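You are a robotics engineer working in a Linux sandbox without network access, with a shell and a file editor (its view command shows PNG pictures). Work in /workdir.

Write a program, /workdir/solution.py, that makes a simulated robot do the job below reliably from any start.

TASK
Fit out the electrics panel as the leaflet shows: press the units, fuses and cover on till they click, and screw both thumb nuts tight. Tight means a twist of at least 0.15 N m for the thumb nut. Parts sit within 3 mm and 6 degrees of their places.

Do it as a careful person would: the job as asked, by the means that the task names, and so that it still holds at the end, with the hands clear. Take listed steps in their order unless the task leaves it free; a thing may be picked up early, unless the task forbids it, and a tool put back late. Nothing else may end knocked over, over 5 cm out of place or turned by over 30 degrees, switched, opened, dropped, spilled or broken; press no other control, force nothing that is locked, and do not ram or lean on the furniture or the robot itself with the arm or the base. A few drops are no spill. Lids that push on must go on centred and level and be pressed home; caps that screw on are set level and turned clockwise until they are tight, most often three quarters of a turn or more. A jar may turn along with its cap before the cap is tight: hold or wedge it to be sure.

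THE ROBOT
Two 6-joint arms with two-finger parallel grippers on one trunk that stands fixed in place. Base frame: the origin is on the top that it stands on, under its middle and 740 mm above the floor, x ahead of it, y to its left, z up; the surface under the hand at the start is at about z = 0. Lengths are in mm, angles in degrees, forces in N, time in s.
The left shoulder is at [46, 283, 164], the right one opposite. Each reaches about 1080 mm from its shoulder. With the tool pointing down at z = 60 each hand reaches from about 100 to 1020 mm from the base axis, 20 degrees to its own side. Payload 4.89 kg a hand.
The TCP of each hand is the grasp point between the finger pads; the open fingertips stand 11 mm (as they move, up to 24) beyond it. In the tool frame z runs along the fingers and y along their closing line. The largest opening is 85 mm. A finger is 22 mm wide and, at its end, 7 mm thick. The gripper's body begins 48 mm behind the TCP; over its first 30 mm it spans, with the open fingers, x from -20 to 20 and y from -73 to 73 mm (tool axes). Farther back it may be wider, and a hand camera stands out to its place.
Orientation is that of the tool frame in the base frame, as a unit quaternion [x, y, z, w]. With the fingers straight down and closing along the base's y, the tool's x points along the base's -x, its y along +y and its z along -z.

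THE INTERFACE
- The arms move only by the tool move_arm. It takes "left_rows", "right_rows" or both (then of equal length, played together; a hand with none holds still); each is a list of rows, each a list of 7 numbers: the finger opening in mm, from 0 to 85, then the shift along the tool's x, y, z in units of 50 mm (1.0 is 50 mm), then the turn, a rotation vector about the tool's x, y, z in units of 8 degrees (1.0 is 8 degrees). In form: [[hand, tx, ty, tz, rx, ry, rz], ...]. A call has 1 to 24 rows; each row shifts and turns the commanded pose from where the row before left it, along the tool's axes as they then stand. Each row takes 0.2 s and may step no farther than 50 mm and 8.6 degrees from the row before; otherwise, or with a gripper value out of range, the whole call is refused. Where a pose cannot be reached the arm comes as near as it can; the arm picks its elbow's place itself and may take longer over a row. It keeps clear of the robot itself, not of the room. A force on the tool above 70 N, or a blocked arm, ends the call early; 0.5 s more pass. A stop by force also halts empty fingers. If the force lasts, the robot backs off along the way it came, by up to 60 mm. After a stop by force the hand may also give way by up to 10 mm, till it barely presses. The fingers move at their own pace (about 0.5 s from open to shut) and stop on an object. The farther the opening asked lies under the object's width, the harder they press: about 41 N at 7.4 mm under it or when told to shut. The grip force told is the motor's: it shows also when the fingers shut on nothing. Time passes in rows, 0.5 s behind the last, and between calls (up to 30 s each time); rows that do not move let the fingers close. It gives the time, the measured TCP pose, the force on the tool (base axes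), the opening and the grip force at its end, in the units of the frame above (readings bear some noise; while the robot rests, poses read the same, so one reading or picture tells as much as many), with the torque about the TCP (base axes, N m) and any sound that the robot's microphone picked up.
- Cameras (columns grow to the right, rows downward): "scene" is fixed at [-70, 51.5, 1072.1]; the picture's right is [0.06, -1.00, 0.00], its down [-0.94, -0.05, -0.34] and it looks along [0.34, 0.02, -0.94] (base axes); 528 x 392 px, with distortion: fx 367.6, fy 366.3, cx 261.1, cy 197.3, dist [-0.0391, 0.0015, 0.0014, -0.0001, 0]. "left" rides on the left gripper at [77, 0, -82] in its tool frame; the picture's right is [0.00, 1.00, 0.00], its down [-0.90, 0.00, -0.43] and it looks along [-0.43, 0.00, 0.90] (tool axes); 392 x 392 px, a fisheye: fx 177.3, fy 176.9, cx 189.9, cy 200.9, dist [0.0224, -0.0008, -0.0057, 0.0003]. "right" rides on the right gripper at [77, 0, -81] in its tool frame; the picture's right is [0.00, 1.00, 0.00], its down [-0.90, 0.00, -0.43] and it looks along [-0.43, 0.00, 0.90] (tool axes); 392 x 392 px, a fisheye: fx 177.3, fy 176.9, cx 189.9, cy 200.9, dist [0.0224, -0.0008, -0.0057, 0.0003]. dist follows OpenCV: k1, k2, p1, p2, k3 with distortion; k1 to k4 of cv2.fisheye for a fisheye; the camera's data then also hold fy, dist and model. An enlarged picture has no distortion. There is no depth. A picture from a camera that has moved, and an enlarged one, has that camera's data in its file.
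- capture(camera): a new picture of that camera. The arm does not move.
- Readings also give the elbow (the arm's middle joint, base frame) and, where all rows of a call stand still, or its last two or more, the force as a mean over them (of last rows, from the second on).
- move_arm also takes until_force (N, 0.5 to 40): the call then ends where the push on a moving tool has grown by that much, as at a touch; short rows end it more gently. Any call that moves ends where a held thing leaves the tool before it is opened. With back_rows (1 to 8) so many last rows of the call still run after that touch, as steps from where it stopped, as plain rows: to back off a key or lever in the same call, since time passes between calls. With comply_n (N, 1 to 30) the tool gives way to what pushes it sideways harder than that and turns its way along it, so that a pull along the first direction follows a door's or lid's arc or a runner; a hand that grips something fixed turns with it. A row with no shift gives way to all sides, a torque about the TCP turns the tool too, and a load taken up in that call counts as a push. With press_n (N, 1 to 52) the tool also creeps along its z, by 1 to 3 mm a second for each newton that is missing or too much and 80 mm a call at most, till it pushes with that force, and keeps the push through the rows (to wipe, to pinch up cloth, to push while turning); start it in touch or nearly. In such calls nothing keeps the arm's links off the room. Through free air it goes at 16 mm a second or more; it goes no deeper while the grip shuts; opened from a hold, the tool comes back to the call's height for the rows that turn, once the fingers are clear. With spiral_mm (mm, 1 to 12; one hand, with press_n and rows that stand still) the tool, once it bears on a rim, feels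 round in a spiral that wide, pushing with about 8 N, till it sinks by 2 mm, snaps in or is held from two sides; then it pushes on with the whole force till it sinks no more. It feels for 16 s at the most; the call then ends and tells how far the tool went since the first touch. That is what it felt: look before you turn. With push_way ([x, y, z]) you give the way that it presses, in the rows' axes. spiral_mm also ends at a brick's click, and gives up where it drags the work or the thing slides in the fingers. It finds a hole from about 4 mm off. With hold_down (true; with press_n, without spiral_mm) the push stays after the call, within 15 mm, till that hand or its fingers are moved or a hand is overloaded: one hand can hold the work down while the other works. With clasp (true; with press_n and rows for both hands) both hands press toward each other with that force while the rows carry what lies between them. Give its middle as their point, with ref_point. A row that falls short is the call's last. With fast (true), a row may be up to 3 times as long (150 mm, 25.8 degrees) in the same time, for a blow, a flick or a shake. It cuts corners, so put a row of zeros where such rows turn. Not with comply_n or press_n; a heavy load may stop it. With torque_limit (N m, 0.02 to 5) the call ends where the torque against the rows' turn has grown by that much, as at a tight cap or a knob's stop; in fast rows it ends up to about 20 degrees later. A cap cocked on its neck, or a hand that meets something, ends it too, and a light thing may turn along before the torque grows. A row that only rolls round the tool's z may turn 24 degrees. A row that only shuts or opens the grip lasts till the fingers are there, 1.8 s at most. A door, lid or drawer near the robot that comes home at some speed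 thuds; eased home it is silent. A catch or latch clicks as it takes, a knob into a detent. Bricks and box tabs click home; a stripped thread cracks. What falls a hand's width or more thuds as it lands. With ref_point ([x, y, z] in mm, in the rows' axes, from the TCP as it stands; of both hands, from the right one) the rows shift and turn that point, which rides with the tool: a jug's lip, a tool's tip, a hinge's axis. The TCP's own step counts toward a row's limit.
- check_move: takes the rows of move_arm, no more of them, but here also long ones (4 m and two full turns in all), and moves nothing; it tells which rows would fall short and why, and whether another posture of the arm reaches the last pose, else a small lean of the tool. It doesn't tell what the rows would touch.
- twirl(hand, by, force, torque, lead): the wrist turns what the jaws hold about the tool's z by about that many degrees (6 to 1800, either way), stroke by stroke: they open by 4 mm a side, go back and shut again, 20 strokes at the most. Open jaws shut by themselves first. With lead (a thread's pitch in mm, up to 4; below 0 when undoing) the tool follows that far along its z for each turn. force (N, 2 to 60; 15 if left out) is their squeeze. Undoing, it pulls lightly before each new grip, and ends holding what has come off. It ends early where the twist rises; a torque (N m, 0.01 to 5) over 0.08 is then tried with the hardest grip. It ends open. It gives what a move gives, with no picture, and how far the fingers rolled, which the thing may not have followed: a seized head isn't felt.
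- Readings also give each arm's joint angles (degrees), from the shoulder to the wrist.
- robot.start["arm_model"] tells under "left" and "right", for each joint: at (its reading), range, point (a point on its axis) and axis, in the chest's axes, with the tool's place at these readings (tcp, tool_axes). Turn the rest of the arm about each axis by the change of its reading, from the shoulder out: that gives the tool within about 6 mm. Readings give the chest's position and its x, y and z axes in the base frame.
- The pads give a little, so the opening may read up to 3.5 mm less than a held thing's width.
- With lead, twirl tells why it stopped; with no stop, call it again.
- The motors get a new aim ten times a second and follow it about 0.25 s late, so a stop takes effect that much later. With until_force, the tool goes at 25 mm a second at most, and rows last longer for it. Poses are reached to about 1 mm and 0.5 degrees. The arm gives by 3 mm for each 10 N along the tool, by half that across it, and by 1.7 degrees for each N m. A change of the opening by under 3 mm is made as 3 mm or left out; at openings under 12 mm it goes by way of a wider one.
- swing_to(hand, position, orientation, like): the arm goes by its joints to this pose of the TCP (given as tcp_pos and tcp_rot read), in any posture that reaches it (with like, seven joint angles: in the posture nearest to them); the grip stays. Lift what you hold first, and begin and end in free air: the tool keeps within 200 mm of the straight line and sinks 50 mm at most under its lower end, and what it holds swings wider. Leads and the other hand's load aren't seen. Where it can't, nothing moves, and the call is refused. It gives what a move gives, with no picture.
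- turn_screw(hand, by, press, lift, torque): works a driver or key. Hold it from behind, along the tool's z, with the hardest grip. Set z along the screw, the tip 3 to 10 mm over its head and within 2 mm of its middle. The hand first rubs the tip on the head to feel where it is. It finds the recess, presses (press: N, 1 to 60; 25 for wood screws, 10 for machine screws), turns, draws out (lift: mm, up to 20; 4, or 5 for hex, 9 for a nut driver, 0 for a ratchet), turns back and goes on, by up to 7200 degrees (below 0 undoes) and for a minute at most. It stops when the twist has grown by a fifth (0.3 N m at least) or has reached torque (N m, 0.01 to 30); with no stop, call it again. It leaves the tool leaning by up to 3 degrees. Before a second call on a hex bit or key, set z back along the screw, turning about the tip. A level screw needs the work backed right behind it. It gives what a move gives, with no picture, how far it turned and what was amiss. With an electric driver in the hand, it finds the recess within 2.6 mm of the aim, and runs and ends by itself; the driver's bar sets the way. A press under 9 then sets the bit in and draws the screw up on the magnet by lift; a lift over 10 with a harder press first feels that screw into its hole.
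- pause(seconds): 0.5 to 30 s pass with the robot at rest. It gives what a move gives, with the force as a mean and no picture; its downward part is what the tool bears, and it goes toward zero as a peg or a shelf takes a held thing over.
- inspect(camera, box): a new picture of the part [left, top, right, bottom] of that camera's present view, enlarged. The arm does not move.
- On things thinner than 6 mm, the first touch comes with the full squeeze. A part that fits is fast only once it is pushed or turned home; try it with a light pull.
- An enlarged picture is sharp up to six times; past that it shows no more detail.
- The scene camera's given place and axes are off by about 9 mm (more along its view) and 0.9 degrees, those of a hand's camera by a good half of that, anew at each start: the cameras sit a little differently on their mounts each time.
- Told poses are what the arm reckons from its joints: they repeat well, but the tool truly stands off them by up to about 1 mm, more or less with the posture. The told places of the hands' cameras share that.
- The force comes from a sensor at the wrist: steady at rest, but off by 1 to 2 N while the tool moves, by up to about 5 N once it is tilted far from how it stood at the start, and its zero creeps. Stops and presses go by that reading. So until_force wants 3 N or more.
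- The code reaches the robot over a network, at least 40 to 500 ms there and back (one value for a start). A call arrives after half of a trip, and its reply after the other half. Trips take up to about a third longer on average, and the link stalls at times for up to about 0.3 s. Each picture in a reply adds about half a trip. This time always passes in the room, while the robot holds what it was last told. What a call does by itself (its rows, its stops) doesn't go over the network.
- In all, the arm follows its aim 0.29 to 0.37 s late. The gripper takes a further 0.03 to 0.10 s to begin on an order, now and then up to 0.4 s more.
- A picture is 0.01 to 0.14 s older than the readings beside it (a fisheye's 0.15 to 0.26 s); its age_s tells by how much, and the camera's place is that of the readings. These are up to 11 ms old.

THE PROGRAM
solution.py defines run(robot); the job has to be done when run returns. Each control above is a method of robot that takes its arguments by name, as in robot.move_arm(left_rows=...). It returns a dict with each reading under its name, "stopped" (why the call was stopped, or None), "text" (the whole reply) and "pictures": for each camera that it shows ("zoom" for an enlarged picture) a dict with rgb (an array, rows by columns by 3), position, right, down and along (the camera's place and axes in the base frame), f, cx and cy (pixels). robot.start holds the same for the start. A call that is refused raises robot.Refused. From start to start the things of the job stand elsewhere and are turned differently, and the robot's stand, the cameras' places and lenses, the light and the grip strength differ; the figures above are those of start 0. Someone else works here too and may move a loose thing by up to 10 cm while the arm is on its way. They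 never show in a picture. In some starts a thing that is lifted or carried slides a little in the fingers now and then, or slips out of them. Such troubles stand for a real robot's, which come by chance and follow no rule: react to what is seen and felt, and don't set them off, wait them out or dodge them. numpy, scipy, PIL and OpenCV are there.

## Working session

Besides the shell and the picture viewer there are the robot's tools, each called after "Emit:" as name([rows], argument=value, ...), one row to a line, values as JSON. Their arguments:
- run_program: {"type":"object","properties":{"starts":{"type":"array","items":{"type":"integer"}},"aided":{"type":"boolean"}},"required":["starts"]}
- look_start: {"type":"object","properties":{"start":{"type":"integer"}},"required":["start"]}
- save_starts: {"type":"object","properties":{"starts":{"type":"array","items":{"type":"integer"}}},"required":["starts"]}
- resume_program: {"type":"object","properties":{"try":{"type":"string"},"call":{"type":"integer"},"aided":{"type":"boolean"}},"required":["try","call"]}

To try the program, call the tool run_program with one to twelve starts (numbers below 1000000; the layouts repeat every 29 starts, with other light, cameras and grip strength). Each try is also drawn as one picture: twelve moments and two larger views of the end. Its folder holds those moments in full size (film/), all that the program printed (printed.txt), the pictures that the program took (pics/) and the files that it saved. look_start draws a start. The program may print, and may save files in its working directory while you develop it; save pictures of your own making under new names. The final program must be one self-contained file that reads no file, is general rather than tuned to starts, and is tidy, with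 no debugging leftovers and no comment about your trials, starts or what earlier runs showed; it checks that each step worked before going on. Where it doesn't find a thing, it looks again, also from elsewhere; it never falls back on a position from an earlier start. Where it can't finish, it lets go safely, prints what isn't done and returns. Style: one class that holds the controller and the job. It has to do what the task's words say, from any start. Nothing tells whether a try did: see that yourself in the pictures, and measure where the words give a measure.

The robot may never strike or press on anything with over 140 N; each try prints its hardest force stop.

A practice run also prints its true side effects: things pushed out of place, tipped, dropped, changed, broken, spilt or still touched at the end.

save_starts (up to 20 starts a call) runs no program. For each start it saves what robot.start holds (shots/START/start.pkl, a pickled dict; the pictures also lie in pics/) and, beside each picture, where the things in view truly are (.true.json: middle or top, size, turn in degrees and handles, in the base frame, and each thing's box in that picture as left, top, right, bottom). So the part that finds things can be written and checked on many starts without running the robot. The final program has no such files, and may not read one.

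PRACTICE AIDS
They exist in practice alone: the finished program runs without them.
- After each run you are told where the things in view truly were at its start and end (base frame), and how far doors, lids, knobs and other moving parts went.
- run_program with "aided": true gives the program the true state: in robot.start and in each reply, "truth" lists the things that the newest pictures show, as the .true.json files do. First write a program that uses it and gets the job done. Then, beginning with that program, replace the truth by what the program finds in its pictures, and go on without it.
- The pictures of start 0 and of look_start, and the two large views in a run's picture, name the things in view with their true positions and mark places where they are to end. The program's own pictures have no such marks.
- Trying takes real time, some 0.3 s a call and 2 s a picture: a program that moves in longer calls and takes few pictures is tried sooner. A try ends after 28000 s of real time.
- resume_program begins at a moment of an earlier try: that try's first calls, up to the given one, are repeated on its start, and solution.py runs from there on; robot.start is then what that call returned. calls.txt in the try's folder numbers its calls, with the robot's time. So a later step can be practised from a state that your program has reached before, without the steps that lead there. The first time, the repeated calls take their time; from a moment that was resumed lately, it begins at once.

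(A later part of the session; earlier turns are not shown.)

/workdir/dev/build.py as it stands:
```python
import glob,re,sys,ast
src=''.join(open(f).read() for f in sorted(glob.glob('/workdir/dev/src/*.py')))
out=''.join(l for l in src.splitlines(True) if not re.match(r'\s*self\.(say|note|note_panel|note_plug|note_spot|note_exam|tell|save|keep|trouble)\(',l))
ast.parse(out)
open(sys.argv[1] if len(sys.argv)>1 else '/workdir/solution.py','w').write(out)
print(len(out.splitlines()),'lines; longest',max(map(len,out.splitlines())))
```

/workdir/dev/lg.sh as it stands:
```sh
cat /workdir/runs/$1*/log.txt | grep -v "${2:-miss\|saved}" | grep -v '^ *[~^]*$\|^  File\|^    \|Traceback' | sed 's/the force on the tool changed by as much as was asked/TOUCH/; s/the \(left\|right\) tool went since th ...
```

View /tmp/a.png

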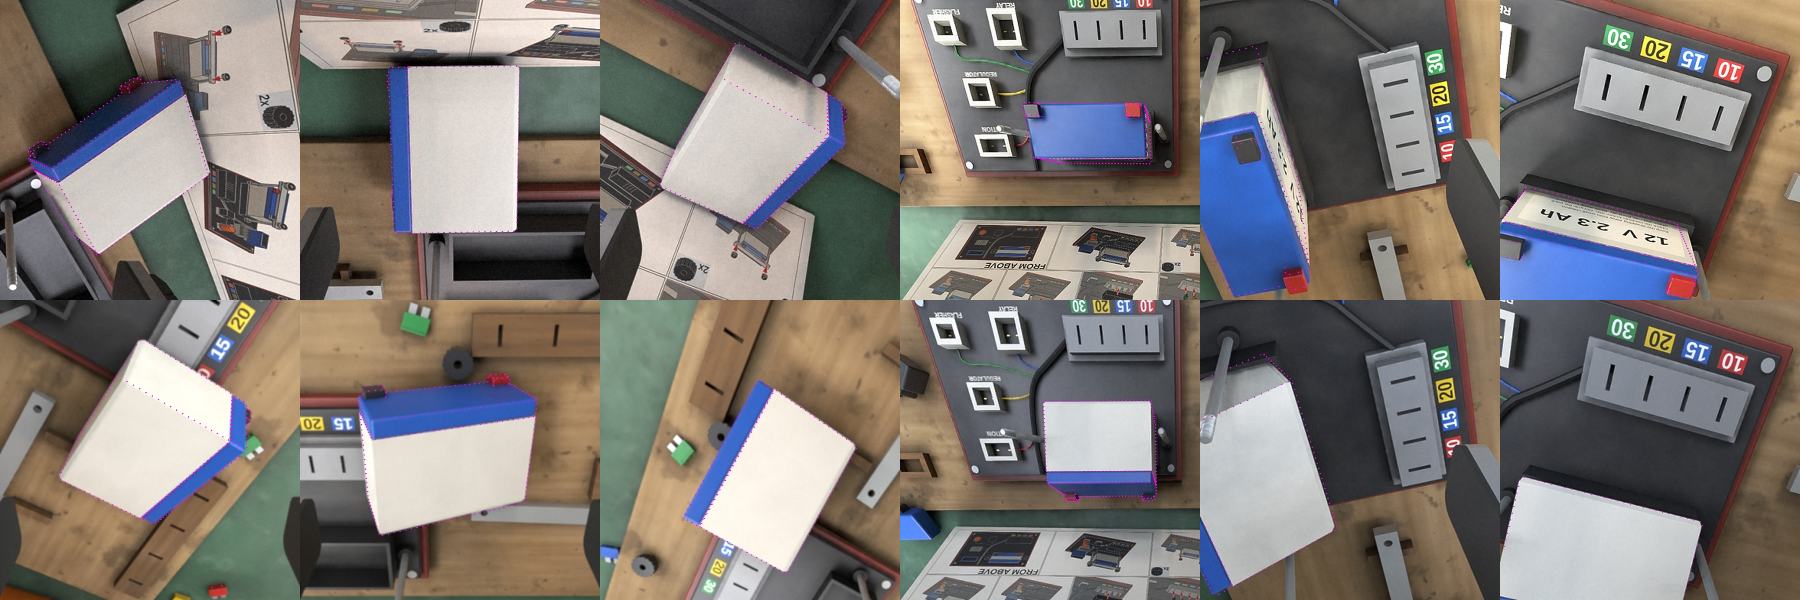

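```bash
cd /workdir; python dev/build.py; python dev/lint.py /workdir/solution.py | grep -v "undefined top"; wc solution.py; ls dev dev/src; free -m
```

```text
2341 lines; longest 120
unused top []
unknown self. set()
  2341  16577 132059 solution.py
dev:
__pycache__
a.png
a.png.pk
b.png.pk
ba0.py
ba1.py
baskets.pk
build.py
c.png
cmpv.py
dev0.py
devutil.py
ed.py
gather.py
he0.pkl
kin.py
lg.sh
lib0.py
lim.pk
lint.py
m0.png
m1.png
m2.png
m3.png
m4.png
mont.py
o1.txt
o2.txt
ov.py
panel.pkl
panelfit.py
putnet.py
safe1.py
safe2.py
shapes0.py
sheet.py
src
src_bak1
src_bak2
stub.py
stub_bat.py
stub_drop.py
stub_drop2.py
stub_explore.py
stub_gather.py
t1.py
t_all.py
t_arb.py
t_bench.py
t_blob.py
t_c0.py
t_c1.py
t_c2.py
t_c3.py
t_c4.py
t_c5.py
t_c6.py
t_cal.py
t_cmp.py
t_cmp2.py
t_col0.py
t_cross.py
t_dims.py
t_ev.py
t_feat.py
t_fix.py
t_fix2.py
t_fix3.py
t_flip.py
t_fx.py
t_grip.py
t_grip2.py
t_guard.py
t_guard2.py
t_guard3.py
t_init.py
t_label.py
t_label3.py
t_leaf.py
t_leaf2.py
t_light.py
t_map.py
t_mlp.py
t_one.py
t_ortho.py
t_pad.py
t_pic.py
t_plan.py
t_prof.py
t_q.py
t_q2.py
t_search.py
t_show.py
t_show2.py
t_spot.py
t_spot2.py
t_stand.py
t_stud.py
t_train.py
t_train2.py
t_tray.py
t_tri.py
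t_view.py
t_why.py
t_why2.py
tr.sh
truth.py
truth.txt
two.sh
wrap.py
x_arm.py
x_drag.py
x_rough.py

dev/src:
a_geom.py
b_edge.py
c_arm.py
d_things.py
e_regions.py
f_grasp.py
m_move.py
n_look.py
o_hold.py
p_fit.py
q_job.py
               total        used        free      shared  buff/cache   available
Mem:            3984         424        2739          13        1094        3560
Swap:              0           0           0
```

```bash
cd /workdir; cp solution.py dev/safe3.py
```

```text
(no output)
```

Emit:
run_program(starts=[300,301,302,303,304,305,306])

```text
start 300: the program ran to its end; ended at 1947 s after 766 calls; force stops 0; side effects: none; picture: runs/064_start300/film.png
truly, at the start (base frame, mm): bike battery middle [473.0, 216.0, 58.0], turned -102.0 degrees; battery clamp bar middle [348.0, 217.0, 26.0], turned -90.0 degrees; thumb nut middle [276.0, 161.0, 19.0], turned -135.0 degrees; thumb nut middle [139.0, 248.0, 7.0], turned 177.0 degrees; red blade fuse middle [146.0, 59.0, 3.0], turned -99.0 degrees; blue blade fuse middle [164.0, 355.0, 3.0], turned 60.0 degrees; yellow blade fuse middle [235.0, -59.0, 15.0], turned -26.0 degrees; green blade fuse middle [155.0, -119.0, 3.0], turned -77.0 degrees; fuse cover middle [203.0, -215.0, 25.0], turned 110.0 degrees; ignition unit middle [483.0, -284.0, 24.0], turned 93.0 degrees; finned regulator middle [464.0, -405.0, 25.0], turned -146.0 degrees; starter relay middle [361.0, -308.0, 26.0], turned 15.0 degrees; flasher can middle [305.0, -447.0, 15.0], turned -103.0 degrees; electrics leaflet middle [620.0, -33.0, 133.0], turned -90.0 degrees; electrics panel middle [363.0, -45.0, 76.0], turned -90.0 degrees; electrics board middle [343.0, -45.0, 11.0], turned -90.0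 degrees
truly, at the end (base frame, mm): bike battery middle [414.0, 10.0, 77.0], turned -90.0 degrees; battery clamp bar middle [413.0, 10.0, 121.0], turned -90.0 degrees; thumb nut middle [413.0, 81.0, 132.0], turned 173.0 degrees; thumb nut middle [413.0, -61.0, 132.0], turned 26.0 degrees; yellow blade fuse middle [315.0, 15.0, 49.0], turned -90.0 degrees; fuse cover middle [315.0, 27.0, 51.0], turned -90.0 degrees; ignition unit middle [421.0, -130.0, 61.0], turned -90.0 degrees; finned regulator middle [367.0, -130.0, 57.0], turned -90.0 degrees; starter relay middle [311.0, -85.0, 54.0], turned -180.0 degrees; flasher can middle [311.0, -150.0, 57.0], turned -90.0 degrees; blue work shirt middle [379.0, 478.0, 48.0], its own corners (two of the hem, then the upper outer ends) [[369.0, 572.0, 8.0], [398.0, 468.0, 6.0], [247.0, 556.0, 16.0], [438.0, 549.0, 5.0]], the middle of its top edge [348.0, 366.0, 8.0], 12% lying open; orange washing basket middle [357.0, 470.0, 43.0], turned -89.0 degrees
The panel is fitted out.

start 301: the program ran to its end; ended at 1938 s after 818 calls; force stops 0; side effects: none; picture: runs/064_start301/film.png
truly, at the start (base frame, mm): bike battery middle [496.0, 267.0, 58.0], turned -125.0 degrees; battery clamp bar middle [348.0, 217.0, 26.0], turned -90.0 degrees; thumb nut middle [169.0, 287.0, 7.0], turned 127.0 degrees; thumb nut middle [208.0, 337.0, 7.0], turned -117.0 degrees; red blade fuse middle [219.0, -20.0, 15.0], turned 128.0 degrees; blue blade fuse middle [250.0, 317.0, 15.0], turned 88.0 degrees; yellow blade fuse middle [247.0, 42.0, 15.0], turned -165.0 degrees; green blade fuse middle [226.0, 97.0, 15.0], turned 157.0 degrees; fuse cover middle [233.0, -310.0, 25.0], turned -90.0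 degrees; ignition unit middle [466.0, -219.0, 24.0], turned 68.0 degrees; finned regulator middle [385.0, -346.0, 25.0], turned -49.0 degrees; starter relay middle [334.0, -222.0, 26.0], turned 132.0 degrees; flasher can middle [483.0, -477.0, 15.0], turned 127.0 degrees; electrics leaflet middle [618.0, -45.0, 133.0], turned -90.0 degrees; blue work shirt middle [341.0, 498.0, 48.0], its own corners (two of the hem, then the upper outer ends) [[333.0, 592.0, 8.0], [361.0, 487.0, 6.0], [211.0, 577.0, 16.0], [401.0, 568.0, 5.0]], the middle of its top edge [309.0, 386.0, 8.0], 12% lying open; electrics panel middle [363.0, -45.0, 76.0], turned -90.0 degrees
truly, at the end (base frame, mm): bike battery middle [413.0, 10.0, 77.0], turned -90.0 degrees; battery clamp bar middle [413.0, 10.0, 121.0], turned -90.0 degrees; thumb nut middle [413.0, -61.0, 132.0], turned 47.0 degrees; thumb nut middle [413.0, 81.0, 132.0], turned -159.0 degrees; red blade fuse middle [315.0, 63.0, 49.0], turned 90.0 degrees; blue blade fuse middle [315.0, 39.0, 49.0], turned 90.0 degrees; yellow blade fuse middle [315.0, 15.0, 49.0], turned -90.0 degrees; green blade fuse middle [315.0, -9.0, 49.0], turned 90.0 degrees; fuse cover middle [315.0, 27.0, 51.0], turned 90.0 degrees; ignition unit middle [421.0, -130.0, 61.0], turned 90.0 degrees; finned regulator middle [367.0, -130.0, 57.0], turned 90.0 degrees; starter relay middle [311.0, -85.0, 54.0], turned 0.0 degrees; flasher can middle [311.0, -150.0, 57.0], turned 90.0 degrees; blue work shirt middle [341.0, 498.0, 48.0], its own corners (two of the hem, then the upper outer ends) [[333.0, 592.0, 8.0], [361.0, 487.0, 6.0], [211.0, 577.0, 16.0], [401.0, 568.0, 5.0]], the middle of its top edge [309.0, 386.0, 8.0], 12% lying open; orange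 washing basket middle [319.0, 490.0, 43.0], turned -90.0 degrees
The panel is fitted out.

start 302: the program ran to its end; ended at 2472 s after 1098 calls; force stops 0; side effects: none; picture: runs/064_start302/film.png
truly, at the start (base frame, mm): bike battery middle [512.0, 281.0, 56.0], turned -142.0 degrees; battery clamp bar middle [348.0, 267.0, 26.0], turned -90.0 degrees; thumb nut middle [282.0, 196.0, 19.0], turned 88.0 degrees; thumb nut middle [138.0, 264.0, 7.0], turned 79.0 degrees; red blade fuse middle [106.0, 156.0, 3.0], turned -156.0 degrees; blue blade fuse middle [178.0, 381.0, 3.0], turned 54.0 degrees; yellow blade fuse middle [174.0, 419.0, 3.0], turned 130.0 degrees; green blade fuse middle [190.0, 46.0, 15.0], turned 175.0 degrees; fuse cover middle [233.0, -260.0, 25.0], turned -90.0 degrees; ignition unit middle [494.0, -189.0, 24.0], turned -88.0 degrees; finned regulator middle [507.0, -306.0, 22.0], turned 100.0 degrees; starter relay middle [392.0, -267.0, 26.0], turned 4.0 degrees; flasher can middle [389.0, -340.0, 27.0], turned 68.0 degrees; electrics leaflet middle [618.0, 5.0, 133.0], turned -90.0 degrees; blue work shirt middle [424.0, 517.0, 48.0], its own corners (two of the hem, then the upper outer ends) [[419.0, 611.0, 8.0], [443.0, 506.0, 6.0], [296.0, 600.0, 16.0], [486.0, 584.0, 5.0]], the middle of its top edge [388.0, 407.0, 8.0], 12% lying open; orange washing basket middle [401.0, 509.0, 43.0], turned -92.0 degrees
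truly, at the end (base frame, mm): bike battery middle [412.0, 60.0, 77.0], turned -90.0 degrees; battery clamp bar middle [413.0, 60.0, 121.0], turned -90.0 degrees; thumb nut middle [413.0, 131.0, 132.0], turned -80.0 degrees; thumb nut middle [413.0, -11.0, 132.0], turned -86.0 degrees; blue blade fuse middle [315.0, 89.0, 49.0], turned -90.0 degrees; yellow blade fuse middle [315.0, 65.0, 49.0], turned -90.0 degrees; green blade fuse middle [315.0, 41.0, 49.0], turned -90.0 degrees; fuse cover middle [315.0, 77.0, 51.0], turned 90.0 degrees; ignition unit middle [421.0, -80.0, 61.0], turned 90.0 degrees; finned regulator middle [367.0, -80.0, 57.0], turned 91.0 degrees; starter relay middle [311.0, -35.0, 54.0], turned 0.0 degrees; flasher can middle [311.0, -100.0, 57.0], turned 89.0 degrees; blue work shirt middle [424.0, 517.0, 48.0], its own corners (two of the hem, then the upper outer ends) [[419.0, 611.0, 8.0], [443.0, 506.0, 6.0], [296.0, 600.0, 16.0], [486.0, 584.0, 5.0]], the middle of its top edge [388.0, 407.0, 8.0], 12% lying open; orange washing basket middle [401.0, 509.0, 43.0], turned -92.0 degrees
red fuse: the left hand was stopped: stopped in row 3 (left hand): the held thing left the tool; the commanded pose is now the measured one
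blue fuse: no way was found to grasp it
blue fuse: no way was found to grasp it
blue fuse: it was not made out from close by
yellow fuse: it was not made out from close by
clamp bar: the left hand was stopped: stopped in row 4 (left hand): the held thing left the tool; the commanded pose is now the measured one
thumb nut: the right hand was stopped: stopped in row 12 (right hand): the held thing left the tool; the commanded pose is now the measured one
thumb nut: it was not made out from close by
thumb nut: it was not made out from close by
The panel is fitted out.

start 303: the program ran to its end; ended at 2644 s after 1143 calls; force stops 0; side effects: none; picture: runs/064_start303/film.png
truly, at the start (base frame, mm): bike battery middle [463.0, 365.0, 58.0], turned 120.0 degrees; battery clamp bar middle [348.0, 317.0, 26.0], turned -90.0 degrees; thumb nut middle [283.0, 242.0, 19.0], turned 167.0 degrees; thumb nut middle [192.0, 254.0, 19.0], turned -145.0 degrees; red blade fuse middle [161.0, 42.0, 3.0], turned -16.0 degrees; yellow blade fuse middle [214.0, 201.0, 15.0], turned 175.0 degrees; green blade fuse middle [239.0, 411.0, 15.0], turned -20.0 degrees; fuse cover middle [233.0, -210.0, 25.0], turned -90.0 degrees; ignition unit middle [482.0, -148.0, 24.0], turned -91.0 degrees; finned regulator middle [367.0, -304.0, 25.0], turned -144.0 degrees; starter relay middle [299.0, -126.0, 26.0], turned 74.0 degrees; flasher can middle [379.0, -229.0, 27.0], turned 134.0 degrees; electrics leaflet middle [629.0, 66.0, 133.0], turned -89.0 degrees; blue work shirt middle [351.0, 593.0, 48.0], its own corners (two of the hem, then the upper outer ends) [[342.0, 687.0, 8.0], [370.0, 583.0, 6.0], [220.0, 673.0, 16.0], [410.0, 663.0, 5.0]],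 the middle of its top edge [318.0, 482.0, 8.0], 12% lying open; orange washing basket middle [328.0, 585.0, 43.0], turned -90.0 degrees; electrics panel middle [363.0, 55.0, 76.0], turned -90.0 degrees
truly, at the end (base frame, mm): bike battery middle [414.0, 111.0, 77.0], turned 90.0 degrees; battery clamp bar middle [413.0, 110.0, 121.0], turned 90.0 degrees; thumb nut middle [413.0, 39.0, 132.0], turned -66.0 degrees; thumb nut middle [413.0, 181.0, 132.0], turned 48.0 degrees; green blade fuse middle [315.0, 91.0, 49.0], turned 90.0 degrees; fuse cover middle [315.0, 127.0, 51.0], turned -90.0 degrees; ignition unit middle [421.0, -30.0, 61.0], turned 90.0 degrees; finned regulator middle [367.0, -30.0, 57.0], turned -90.0 degrees; starter relay middle [311.0, 15.0, 54.0], turned 0.0 degrees; flasher can middle [311.0, -50.0, 57.0], turned -90.0 degrees; blue work shirt middle [351.0, 593.0, 48.0], its own corners (two of the hem, then the upper outer ends) [[342.0, 687.0, 8.0], [370.0, 583.0, 6.0], [220.0, 673.0, 16.0], [410.0, 663.0, 5.0]], the middle of its top edge [318.0, 482.0, 8.0], 12% lying open; orange washing basket middle [328.0, 585.0, 43.0], turned -90.0 degrees
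red fuse: it is no longer where it was
red fuse: it was not made out from close by
blue fuse: the right hand was stopped: stopped in row 21 (right hand): the held thing left the tool; the commanded pose is now the measured one
blue fuse: the right hand was stopped: stopped in row 11 (right hand): the held thing left the tool; the commanded pose is now the measured one
blue fuse: it was not made out from close by
blue fuse: the left hand was stopped: stopped in row 9 (left hand): the held thing left the tool; the commanded pose is now the measured one
blue fuse: there is no clear way for the right hand
blue fuse: there is no clear way for the right hand
green fuse: it was not made out from close by
thumb nut: the right hand was stopped: stopped in row 24 (right hand): the held thing left the tool; the commanded pose is now the measured one
The panel is fitted out.

start 304: the program ran to its end; ended at 2223 s after 1007 calls; force stops 0; side effects: none; picture: runs/064_start304/film.png
truly, at the start (base frame, mm): bike battery middle [441.0, 276.0, 58.0], turned 84.0 degrees; battery clamp bar middle [348.0, 217.0, 26.0], turned -90.0 degrees; thumb nut middle [217.0, 69.0, 19.0], turned 28.0 degrees; thumb nut middle [204.0, 335.0, 10.0], turned 19.0 degrees; red blade fuse middle [142.0, 293.0, 3.0], turned -151.0 degrees; blue blade fuse middle [158.0, 368.0, 3.0], turned 75.0 degrees; yellow blade fuse middle [221.0, -131.0, 15.0], turned 39.0 degrees; green blade fuse middle [131.0, 49.0, 3.0], turned 118.0 degrees; fuse cover middle [128.0, -201.0, 13.0], turned -54.0 degrees; ignition unit middle [481.0, -312.0, 24.0], turned 166.0 degrees; finned regulator middle [357.0, -435.0, 18.0], turned 170.0 degrees; starter relay middle [368.0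, -302.0, 26.0], turned 7.0 degrees; flasher can middle [374.0, -368.0, 27.0], turned -103.0 degrees; electrics leaflet middle [633.0, 13.0, 133.0], turned -90.0 degrees; blue work shirt middle [351.0, 493.0, 48.0], its own corners (two of the hem, then the upper outer ends) [[342.0, 587.0, 8.0], [370.0, 483.0, 6.0], [220.0, 573.0, 16.0], [410.0, 563.0, 5.0]], the middle of its top edge [318.0, 382.0, 8.0], 12% lying open; electrics panel middle [363.0, -45.0, 76.0], turned -90.0 degrees
truly, at the end (base frame, mm): bike battery middle [412.0, 11.0, 78.0], turned -90.0 degrees; battery clamp bar middle [412.0, 10.0, 121.0], turned -90.0 degrees; thumb nut middle [413.0, 81.0, 132.0], turned -38.0 degrees; thumb nut middle [413.0, -61.0, 132.0], turned 49.0 degrees; fuse cover middle [315.0, 27.0, 51.0], turned 90.0 degrees; ignition unit middle [421.0, -130.0, 61.0], turned 90.0 degrees; finned regulator middle [367.0, -130.0, 57.0], turned -90.0 degrees; starter relay middle [311.0, -85.0, 54.0], turned -90.0 degrees; flasher can middle [311.0, -150.0, 57.0], turned 90.0 degrees; blue work shirt middle [351.0, 493.0, 48.0], its own corners (two of the hem, then the upper outer ends) [[342.0, 587.0, 8.0], [370.0, 483.0, 6.0], [220.0, 573.0, 16.0], [410.0, 563.0, 5.0]], the middle of its top edge [318.0, 382.0, 8.0], 12% lying open; orange washing basket middle [328.0, 485.0, 43.0], turned -90.0 degrees
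red fuse: it was not made out from close by
The panel is fitted out.

start 305: the program ran to its end; ended at 1956 s after 914 calls; force stops 0; side effects: none; picture: runs/064_start305/film.png
truly, at the start (base frame, mm): bike battery middle [452.0, 281.0, 58.0], turned 129.0 degrees; battery clamp bar middle [348.0, 217.0, 26.0], turned -90.0 degrees; thumb nut middle [157.0, 262.0, 7.0], turned -100.0 degrees; thumb nut middle [211.0, -89.0, 19.0], turned 108.0 degrees; red blade fuse middle [155.0, 210.0, 3.0], turned 72.0 degrees; blue blade fuse middle [211.0, 67.0, 15.0], turned -59.0 degrees; yellow blade fuse middle [183.0, 142.0, 9.0], turned -172.0 degrees; green blade fuse middle [134.0, -68.0, 3.0], turned -116.0 degrees; fuse cover middle [233.0, -310.0, 25.0], turned -90.0 degrees; ignition unit middle [394.0, -245.0, 24.0], turned -73.0 degrees; finned regulator middle [425.0, -408.0, 25.0], turned 84.0 degrees; starter relay middle [479.0, -313.0, 26.0], turned -122.0 degrees; flasher can middle [406.0, -344.0, 27.0], turned 6.0 degrees; electrics leaflet middle [632.0, -41.0, 133.0], turned -91.0 degrees; electrics panel middle [363.0, -45.0, 76.0], turned -90.0 degrees; electrics board middle [343.0, -45.0, 11.0], turned -90.0 degrees
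truly, at the end (base frame, mm): bike battery middle [414.0, 11.0, 77.0], turned -90.0 degrees; battery clamp bar middle [413.0, 10.0, 121.0], turned 90.0 degrees; thumb nut middle [413.0, -61.0, 132.0], turned 21.0 degrees; thumb nut middle [413.0, 81.0, 132.0], turned 31.0 degrees; red blade fuse middle [315.0, 63.0, 49.0], turned -90.0 degrees; blue blade fuse middle [315.0, 39.0, 49.0], turned -90.0 degrees; yellow blade fuse middle [315.0, 15.0, 49.0], turned -90.0 degrees; fuse cover middle [315.0, 27.0, 51.0], turned 90.0 degrees; ignition unit middle [421.0, -130.0, 61.0], turned -90.0 degrees; finned regulator middle [367.0, -130.0, 57.0], turned -90.0 degrees; starter relay middle [311.0, -85.0, 54.0], turned -90.0 degrees; flasher can middle [311.0, -150.0, 57.0], turned -90.0 degrees; blue work shirt middle [342.0, 498.0, 48.0], its own corners (two of the hem, then the upper outer ends) [[337.0, 592.0, 8.0], [361.0, 487.0, 6.0], [214.0, 581.0, 16.0], [404.0, 565.0, 5.0]], the middle of its top edge [306.0, 387.0, 8.0], 12% lying open; orange washing basket middle [319.0, 490.0, 43.0], turned -92.0 degrees
flasher: the right hand was stopped: stopped in row 3 (right hand): the held thing left the tool; the commanded pose is now the measured one
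red fuse: the right hand was stopped: stopped in row 22 (right hand): the held thing left the tool; the commanded pose is now the measured one
battery: the left hand was stopped: stopped in row 24 (left hand): the held thing left the tool; the commanded pose is now the measured one
The panel is fitted out.

start 306: the program ran to its end; ended at 2089 s after 834 calls; force stops 0; side effects: none; picture: runs/064_start306/film.png
truly, at the start (base frame, mm): bike battery middle [520.0, 326.0, 23.0], turned 96.0 degrees; battery clamp bar middle [298.0, 267.0, 26.0], turned -90.0 degrees; thumb nut middle [118.0, 139.0, 7.0], turned 85.0 degrees; red blade fuse middle [195.0, -65.0, 15.0], turned -9.0 degrees; blue blade fuse middle [222.0, 369.0, 15.0], turned -118.0 degrees; yellow blade fuse middle [212.0, 271.0, 15.0], turned -5.0 degrees; green blade fuse middle [152.0, 33.0, 15.0], turned 33.0 degrees; fuse cover middle [79.0, -155.0, 13.0], turned 169.0 degrees; ignition unit middle [435.0, -217.0, 24.0], turned 127.0 degrees; finned regulator middle [465.0, -284.0, 18.0], turned -83.0 degrees; starter relay middle [339.0, -208.0, 26.0], turned 173.0 degrees; flasher can middle [307.0, -352.0, 27.0], turned 64.0 degrees; electrics leaflet middle [578.0, -22.0, 133.0], turned -91.0 degrees; blue work shirt middle [323.0, 531.0, 46.0], its own corners (two of the hem, then the upper outer ends) [[309.0, 626.0, 8.0], [344.0, 523.0, 6.0], [186.0, 600.0, 16.0], [380.0, 607.0, 5.0]], the middle of its top edge [297.0, 417.0, 8.0], 12% lying open
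truly, at the end (base frame, mm): bike battery middle [363.0, 59.0, 77.0], turned -90.0 degrees; battery clamp bar middle [363.0, 60.0, 121.0], turned -90.0 degrees; thumb nut middle [363.0, 131.0, 132.0], turned 5.0 degrees; red blade fuse middle [265.0, 113.0, 49.0], turned 90.0 degrees; blue blade fuse middle [266.0, 89.0, 49.0], turned 90.0 degrees; yellow blade fuse middle [265.0, 65.0, 49.0], turned -90.0 degrees; fuse cover middle [265.0, 77.0, 51.0], turned -90.0 degrees; ignition unit middle [371.0, -80.0, 61.0], turned 90.0 degrees; finned regulator middle [317.0, -80.0, 57.0], turned -90.0 degrees; starter relay middle [261.0, -35.0, 54.0], turned 180.0 degrees; flasher can middle [261.0, -100.0, 57.0], turned -90.0 degrees; blue work shirt middle [323.0, 531.0, 46.0], its own corners (two of the hem, then the upper outer ends) [[309.0, 626.0, 8.0], [344.0, 523.0, 6.0], [186.0, 600.0, 16.0], [380.0, 607.0, 5.0]], the middle of its top edge [297.0, 417.0, 8.0], 12% lying open; orange washing basket middle [305.0, 523.0, 43.0], turned -85.0 degrees
The panel is fitted out.
```

View /workdir/runs/064_start306/film.png

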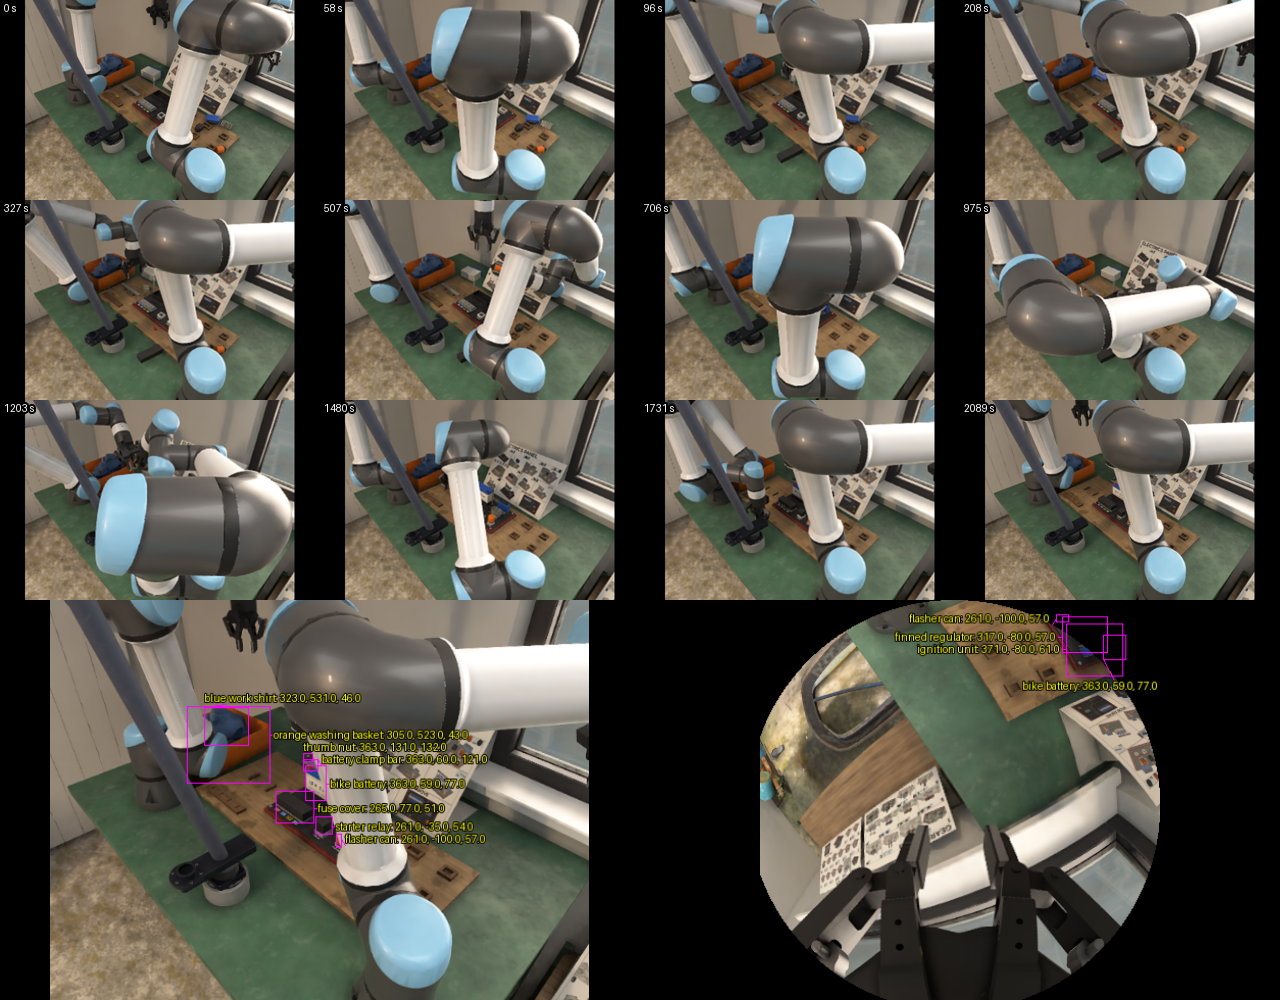

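```bash
ls /workdir/runs/064_start306 /workdir/runs/064_start306/film; ls /workdir/runs/064_start306/pics | tail -5; cat /workdir/dev/tr.sh
```

```text
/workdir/runs/064_start306:
calls.txt
film
film.png
pics
printed.txt
solution.py

/workdir/runs/064_start306/film:
00_0s.png
01_58s.png
02_96s.png
03_208s.png
04_327s.png
05_507s.png
06_706s.png
07_975s.png
08_1203s.png
09_1480s.png
10_1731s.png
11_2089s.png
875_zoom.png
887_zoom.json
887_zoom.png
897_zoom.json
897_zoom.png
# usage: sh tr.sh RUN [from-pattern] [lines before]
sh /workdir/dev/lg.sh $1 "miss\|saved\|pulled\|panel\|STOP.*sank" 400 | sed -n "/${2:-.}/,\$p" | grep -B${3:-2} "TROUBLE\|STOP\|GUARD" | sed "s/; the commanded pose is now the measured one//; s/RuntimeError//; s/ M \[[^]]*\]//; s/stopped in row . //" | grep -v '^--' | cut -c1-170
```

```bash
cd /workdir/runs; ls 064_start306/pics | grep png | tail -12; ls 064_start306/pics | wc -l; tail -45 064_start306/calls.txt | cut -c1-160; cat /workdir/dev/mont.py
```

```text
824_zoom.png
827_zoom.png
830_zoom.png
832_zoom.png
837_zoom.png
846_zoom.png
851_zoom.png
852_zoom.png
863_zoom.png
875_zoom.png
887_zoom.png
897_zoom.png
372
790 1749.7 s inspect
791 1750.3 s inspect
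792 1751.8 s move_arm
793 1753.0 s move_arm
794 1755.0 s move_arm
795 1758.9 s move_arm
796 1820.8 s twirl
797 1869.4 s twirl
798 1870.9 s move_arm
799 1872.3 s move_arm
800 1873.7 s move_arm
801 1874.1 s inspect
802 1880.3 s move_arm
803 1881.5 s move_arm
804 1886.0 s move_arm
805 1887.5 s move_arm
806 1889.1 s move_arm
807 1890.5 s move_arm
808 1892.7 s move_arm
809 1950.8 s twirl
810 1952.7 s move_arm
811 1954.4 s move_arm
812 1955.8 s move_arm
813 1956.2 s inspect
814 1961.0 s move_arm
815 1966.9 s move_arm
816 1970.5 s move_arm
817 1971.9 s move_arm
818 1973.6 s move_arm
819 1975.8 s move_arm
820 2049.8 s twirl
821 2051.7 s move_arm
822 2053.3 s move_arm
823 2054.8 s move_arm
824 2055.1 s inspect
825 2059.3 s move_arm
826 2063.7 s move_arm
827 2065.4 s move_arm
828 2067.6 s move_arm
829 2079.4 s twirl
830 2080.7 s move_arm
831 2082.3 s move_arm
832 2083.7 s move_arm
833 2084.1 s inspect
834 2088.9 s move_arm
import sys,glob,cv2,numpy as np
# usage: mont.py RUN n n n ... [h=420]
h=420; rows=[[]]; run=None
for a in sys.argv[1:]:
    if a.startswith('h='): h=int(a[2:])
    elif a=='/': rows.append([])
    elif 'start' in a: run=glob.glob(f'/workdir/runs/{a}')[0]
    else:
        f=glob.glob(f'{run}/v{int(a):03d}_*.jpg')[0] if a[0]!='p' else glob.glob(f'{run}/pics/{int(a[1:]):03d}_*.png')[0]
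        im=cv2.imread(f); im=cv2.resize(im,None,fx=h/im.shape[0],fy=h/im.shape[0],interpolation=cv2.INTER_AREA); cv2.putText(im,a,(4,16),0,.55,(0,255,255),1); rows[-1].append(im)
rows=[np.hstack(r) for r in rows]; w=max(r.shape[1] for r in rows)
cv2.imwrite('/tmp/a.png',np.vstack([np.pad(r,((0,0),(0,w-r.shape[1]),(0,0))) for r in rows]))
```

```bash
cd /workdir/dev/src; wc -l *; cat q_job.py
```

```text
   295 a_geom.py
   118 b_edge.py
   169 c_arm.py
   140 d_things.py
   228 e_regions.py
    80 f_grasp.py
   234 m_move.py
   327 n_look.py
   528 o_hold.py
   179 p_fit.py
    78 q_job.py
  2376 total

    # ------------------------------------------------------------------------
    # The job
    # ------------------------------------------------------------------------

    def advance(self, part):
        """Takes the part one step on from wherever it is."""
        held = self.held["left"] or self.held["right"]
        if held and (held is not part or part.snags > 1):
            self.put_down(held)
        elif part.pose is None:
            self.find_again(part)
        elif not held:
            seen_by = self.examine(part)
            part.fitted = part.entered and self.is_home(part, seen_by)
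            if not part.fitted:
                self.pick(part, seen_by)
        elif self.best_seating(part) is not None:
            if part.name == "flasher":
                self.measure_plug(part)
            self.insert(part)
        elif part.passes < 3 and (plan := self.plan_handover(part, -1.3 - 0.4 * part.picks)):
            self.hand_over(part, *plan)
        else:
            self.put_down(part)

    def fit(self, part):
        """Goes on with a part till it is fitted or the tries are used up."""
        self.say("-----", part.name)
        for _ in range(30):
            try:
                self.advance(part)
            except (RuntimeError, ValueError, np.linalg.LinAlgError) as trouble:
                print(f"{part.name}: {trouble}")
                self.trouble()
                part.snags += 1
                for held in filter(None, list(self.held.values())):
                    if not self.is_held(held):
                        self.lose(held, self.tool(held.hand)[:3, 3])
            self.save()
            if part.fitted or part.snags > 13:
                break
        return part.fitted

    def attempt(self, step, *arguments):
        """Tries a step up to three times. Tells whether it worked."""
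        for _ in range(3):
            try:
                step(*arguments)
                return True
            except (RuntimeError, ValueError, np.linalg.LinAlgError) as trouble:
                print(f"{step.__name__}: {trouble}")
                self.trouble()
        return False

    def finish(self):
        """Fits all parts in their order, then tightens the nuts by turns."""
        if all(part.fitted or self.fit(part) for part in self.parts):
            for nut, other in 4 * list(itertools.permutations(self.parts[-2:])):
                if not nut.tight:
                    self.attempt(self.tighten, nut, other)

    def do_job(self):
        for part in self.parts:
            self.limit_bites(part)
        if self.attempt(self.explore):
            self.save()
            self.finish()
        for held in filter(None, list(self.held.values())):
            self.attempt(self.put_down, held)
        for hand in sorted(HANDS, key=lambda hand: self.joints(hand)[0]):
            self.attempt(self.park, hand)
        left = [part.name for part in self.parts if not part.fitted or part.name == "thumb nut" and not part.tight]
        print("Not done: " + ", ".join(left) if left else "The panel is fitted out.")


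def run(robot):
    PanelFitter(robot).do_job()
```

```bash
cd /workdir; cat > dev/lastpics.py <<'EOF'
import sys,glob,cv2,numpy as np
# usage: lastpics.py RUN [n] : last n pictures of each start
run=sys.argv[1]; n=int(sys.argv[2]) if len(sys.argv)>2 else 2; h=250
tiles=[]
for d in sorted(glob.glob(f'/workdir/runs/{run}_start*')):
    fs=sorted(glob.glob(d+'/pics/*.png'),key=lambda f:int(f.split('/')[-1].split('_')[0]))
    for f in fs[-n:]:
        im=cv2.imread(f); im=cv2.resize(im,(h,h),interpolation=cv2.INTER_AREA); cv2.putText(im,d.split('start')[1]+' '+f.split('/')[-1][:4],(4,16),0,.5,(0,255,255),1); tiles.append(im)
while len(tiles)%4: tiles.append(tiles[0]*0)
cv2.imwrite('/tmp/a.png',np.vstack([np.hstack(tiles[i:i+4]) for i in range(0,len(tiles),4)]))
EOF
python dev/lastpics.py 064 2; cat dev/src/p_fit.py
```

```text
    # ------------------------------------------------------------------------
    # Fitting parts
    # ------------------------------------------------------------------------

    def bring(self, part):
        """Brings the held part just over its place. Returns the pose at which it will sit."""
        hand, panel, seat = part.hand, self.panel[part.hand], self.best_seating(part)
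        if seat is None:
            raise RuntimeError("it cannot be fitted as it is held")
        self.make_room(hand, (panel @ seat)[:3, 3])
        T = panel @ seat @ inverse(part.in_hand)
        over = part.depth + 6
        self.go(hand, moved(T, Z * (over + (110 if part.name == "battery" else 30))))
        self.slide(hand, moved(T, Z * over), step=15, exact=1.9)
        self.measure_held(part)
        return self.measure_panel(part, seat) @ seat

    def measure_panel(self, part, seat):
        """Finds the panel afresh from the picture of the place under the held part."""
        hand, panel = part.hand, self.panel[part.hand]
        view = self.look(hand, apply(panel, seat[:3, 3] + Z * (part.depth - part.shape.size[2] / 2)), 60)
        view.screens += placed(part.shape.solids, view.tool @ part.in_hand)
        view.screens += self.solids_of(other for other in self.parts if other.fitted)
        T, borne = fit_edges(PANEL, panel, [view], (2.5, 2, 1.5, 1, 0.8, 0.6), 0.05, (1, 1, 0.7, 0.2, 0.2, 0.3))
        self.note_panel(view, seat, T, borne)
        return T if borne > 0.35 else panel

    def align(self, part, goal):
        """Shifts the hand till the underside of the held part is just where it is at the goal."""
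        hand, foot = part.hand, -Z * part.shape.size[2] / 2
        for attempt in range(6):
            miss = apply(goal, foot) - apply(self.tool(hand) @ part.in_hand, foot)
            self.say("miss", miss)
            if np.linalg.norm(miss * [1, 1, 0.3]) < 0.3 + 0.07 * attempt:
                return
            self.follow(hand, [moved(self.aim[hand], miss * (0.8 if attempt else 1))])

    def press(self, hand, force, spiral=None):
        """Presses straight down, feeling round for a hole if a spiral is given."""
        options = {"spiral_mm": spiral} if spiral else {}
        self.follow(hand, [self.aim[hand]] * (2 if spiral else 12), press_n=force,
                    push_way=(-self.aim[hand][2, :3]).tolist(), **options)

    def insert(self, part):
        """Puts the held part in its place and makes it fast."""
        hand, seat = part.hand, self.bring(part)
        T, over = seat @ inverse(part.in_hand), Z * (part.depth + 2.5)
        self.slide(hand, moved(T, over))
        self.align(part, moved(seat, over))
        start, self.clicked = self.aim[hand], False

        def sunk():
            return part.depth - (self.tool(hand)[2, 3] - T[2, 3])

        self.feel(hand, moved(start, -over - 2 * Z), 4, 1)
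        self.tell(hand, T, "felt")
        if part.clicks or sunk() < part.depth - 2:
            self.press(hand, 30 if part.clicks else 10, spiral=3 + 2 * (part.snags > 0))
            self.tell(hand, T, "pressed")
        if part.clicks and not self.clicked and sunk() > 3:
            self.press(hand, 45)
            self.tell(hand, T, "pressed hard")
        entered = self.clicked if part.clicks else sunk() > (6 if part.name == "thumb nut" else part.depth - 6)
        if not entered:
            self.slide(hand, self.tool(hand))
            stuck = self.feel(hand, moved(self.aim[hand], 5 * Z), 8, 1)
            self.tell(hand, T, "pulled")
            if not stuck or not part.clicks:
                self.slide(hand, moved(self.aim[hand], over + 10 * Z), step=5)
                raise RuntimeError("it did not go in")
        part.entered = True
        if part.name == "thumb nut":
            part.worked_from = hand, pose((*self.tool(hand)[:2, 3], T[2, 3]), T[:3, :3])
            seat = moved(seat, Z)
            self.screw(hand, RUN_DOWN)
        self.let_go(part)
        if part.clicks and not self.clicked:
            self.press_home(hand, part, seat)
        if not (self.clicked and part.clicks or self.sits(hand, part, seat)):
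            raise RuntimeError("it does not sit right")
        part.pose, part.fitted = seat, True

    def screw(self, hand, angle):
        """Turns the nut between the fingers clockwise by the angle, or till it is tight.
        Tells whether it is, and how far the fingers rolled."""
        rolled = 0.0
        for _ in range(5):
            reading = self.call("twirl", hand=hand, by=min(angle - rolled, 1800), torque=TIGHT, lead=1.0)
            self.tell(hand, self.aim[hand], "twirl")
            self.take_aim(hand)
            rolled += abs(reading["fingers rolled"])
            if reading["stopped"] or angle - rolled < 60:
                break
        return "twist" in str(reading["stopped"]), rolled

    def tighten(self, nut, other):
        """Goes back to a nut that was run down its stud, and screws it tight. If that may have moved the bar,
        the other nut has to be tried again."""
        hand, T = nut.worked_from
        self.make_room(hand, T[:3, 3])
        self.go(hand, moved(T, 45 * Z), nut.holds[0].width + 14)
        self.slide(hand, moved(T, 16 * Z), step=15, exact=1.9)
        self.feel(hand, moved(T, 0.5 * Z), 6, 3)
        self.tell(hand, T, "at nut")
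        tight, rolled = self.screw(hand, 3000)
        other.tight &= rolled < 60
        self.tell(hand, T, "tightened")
        self.grip(hand, nut.holds[0].width + 14)
        self.slide(hand, moved(self.aim[hand], 40 * Z), step=15)
        nut.tight = tight and self.sits(hand, nut, nut.pose)
        if not nut.tight:
            raise RuntimeError("the nut did not get tight")

    def press_home(self, hand, part, seat):
        """Presses with the shut fingertips on a part that stands in its place."""
        self.grip(hand, 0)
        T = pose(seat[:3, 3] + Z * (part.shape.size[2] / 2 + tip_reach(0)), self.aim[hand][:3, :3])
        self.slide(hand, moved(T, Z * (part.depth + 4)), exact=1.9)
        self.feel(hand, moved(T, -2 * Z), 4, 1)
        self.press(hand, 45)
        self.tell(hand, T, "pressed home")
        self.slide(hand, moved(self.aim[hand], 45 * Z), step=15)
        self.grip(hand, 60)

    def sits(self, hand, part, seat):
        """Whether the picture from the hand above it shows the part at its seat."""
        self.rest(hand)
        view = self.look(hand, seat[:3, 3], min(1.1 * part.radius + 10, 90))
        view.screens += self.solids_of(other for other in self.parts if other.fitted and other is not part)
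        T, borne = self.refit(part.shape, seat, view, 1.4, (1, 1, 2, 0.5, 0.5, 1))
        part.pose = seat
        self.note("sits", part, view, T, borne)
        return borne > 0.3 and np.linalg.norm(difference(T, seat)[:3] * [1, 1, 0.55]) < 2.6

    def is_home(self, part, hand):
        """Whether the part, as the hand has just examined it, sits in its place; a nut may be higher on its stud."""
        misses = np.array([difference(part.pose, self.panel[hand] @ part.seat @ turned) for turned in part.turns])
        if part.name == "thumb nut":
            return np.linalg.norm(misses[0, :2]) < 2.5 and abs(misses[0, 2]) < 9
        square = part.name == "flasher" or np.linalg.norm(misses[:, 3:], axis=1).min() < 5
        return square and np.linalg.norm(misses[0, :3]) < 2.6

    def let_go(self, part):
        hand = part.hand
        part.pose, part.examined = self.tool(hand) @ part.in_hand, False
        rise = 14 + tip_reach(0) - apply(part.in_hand, part.shape.hull)[:, 2].min()
        self.grip(hand, part.hold.width + RELEASE + 0.5)
        part.hand = self.held[hand] = None
        self.slide(hand, backed(self.tool(hand), rise), step=15)

    def put_down(self, part):
        """Lays the held part on a free spot, where it can be taken afresh."""
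        hand, grasp, solids = part.hand, inverse(part.in_hand), self.obstacles()
        faces = [Z, -Z, *(way for hold in holds_of(part, part.hold.axis, 2) for way in (hold.axis, -hold.axis))]
        under = max(faces, key=lambda way: way @ grasp[:3, 2])
        under = under if angle_between(under, grasp[:3, 2]) < 45 else grasp[:3, 2]
        level = frame((0, 0, 0), under, np.roll(under, 1) + 0.1)
        floors, others = self.floors(solids, BOARD_TOP + 1)
        best = (-np.inf, None)
        for _ in range(400):
            place = apply(self.panel[hand], self.random.uniform((-230, -330, 0), (130, 330, 0)))
            ring = heights(place + np.c_[outline(8) * (part.radius + 22), np.zeros(8)], floors)
            worth = self.spot_worth(part, place + Z * ring[0], solids) - np.ptp(ring)
            if worth > best[0] and place[0] > 150:
                P = pointing_down(place, self.random.uniform(0, 360)) @ inverse(level)
                P = moved(P, Z * (ring[0] - apply(P, part.shape.hull)[:, 2].min()))
                room = separation(part.shape.solids + placed(gripper(part.hold.width + 10), grasp), P[None], others)[0]
                worth += self.arm_worth(hand, [P @ grasp, moved(P @ grasp, 60 * Z)], solids) + min(room - 25, 0) / 15
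                if worth > best[0] and room > 8:
                    best = (worth, P @ grasp)
        if best[1] is None:
            raise RuntimeError("there is no room to put it down")
        T = best[1]
        self.make_room(hand, T[:3, 3])
        self.go(hand, moved(T, 45 * Z))
        self.slide(hand, moved(T, 18 * Z), step=15)
        self.feel(hand, moved(T, -4 * Z), 4, 1.5)
        self.let_go(part)
```

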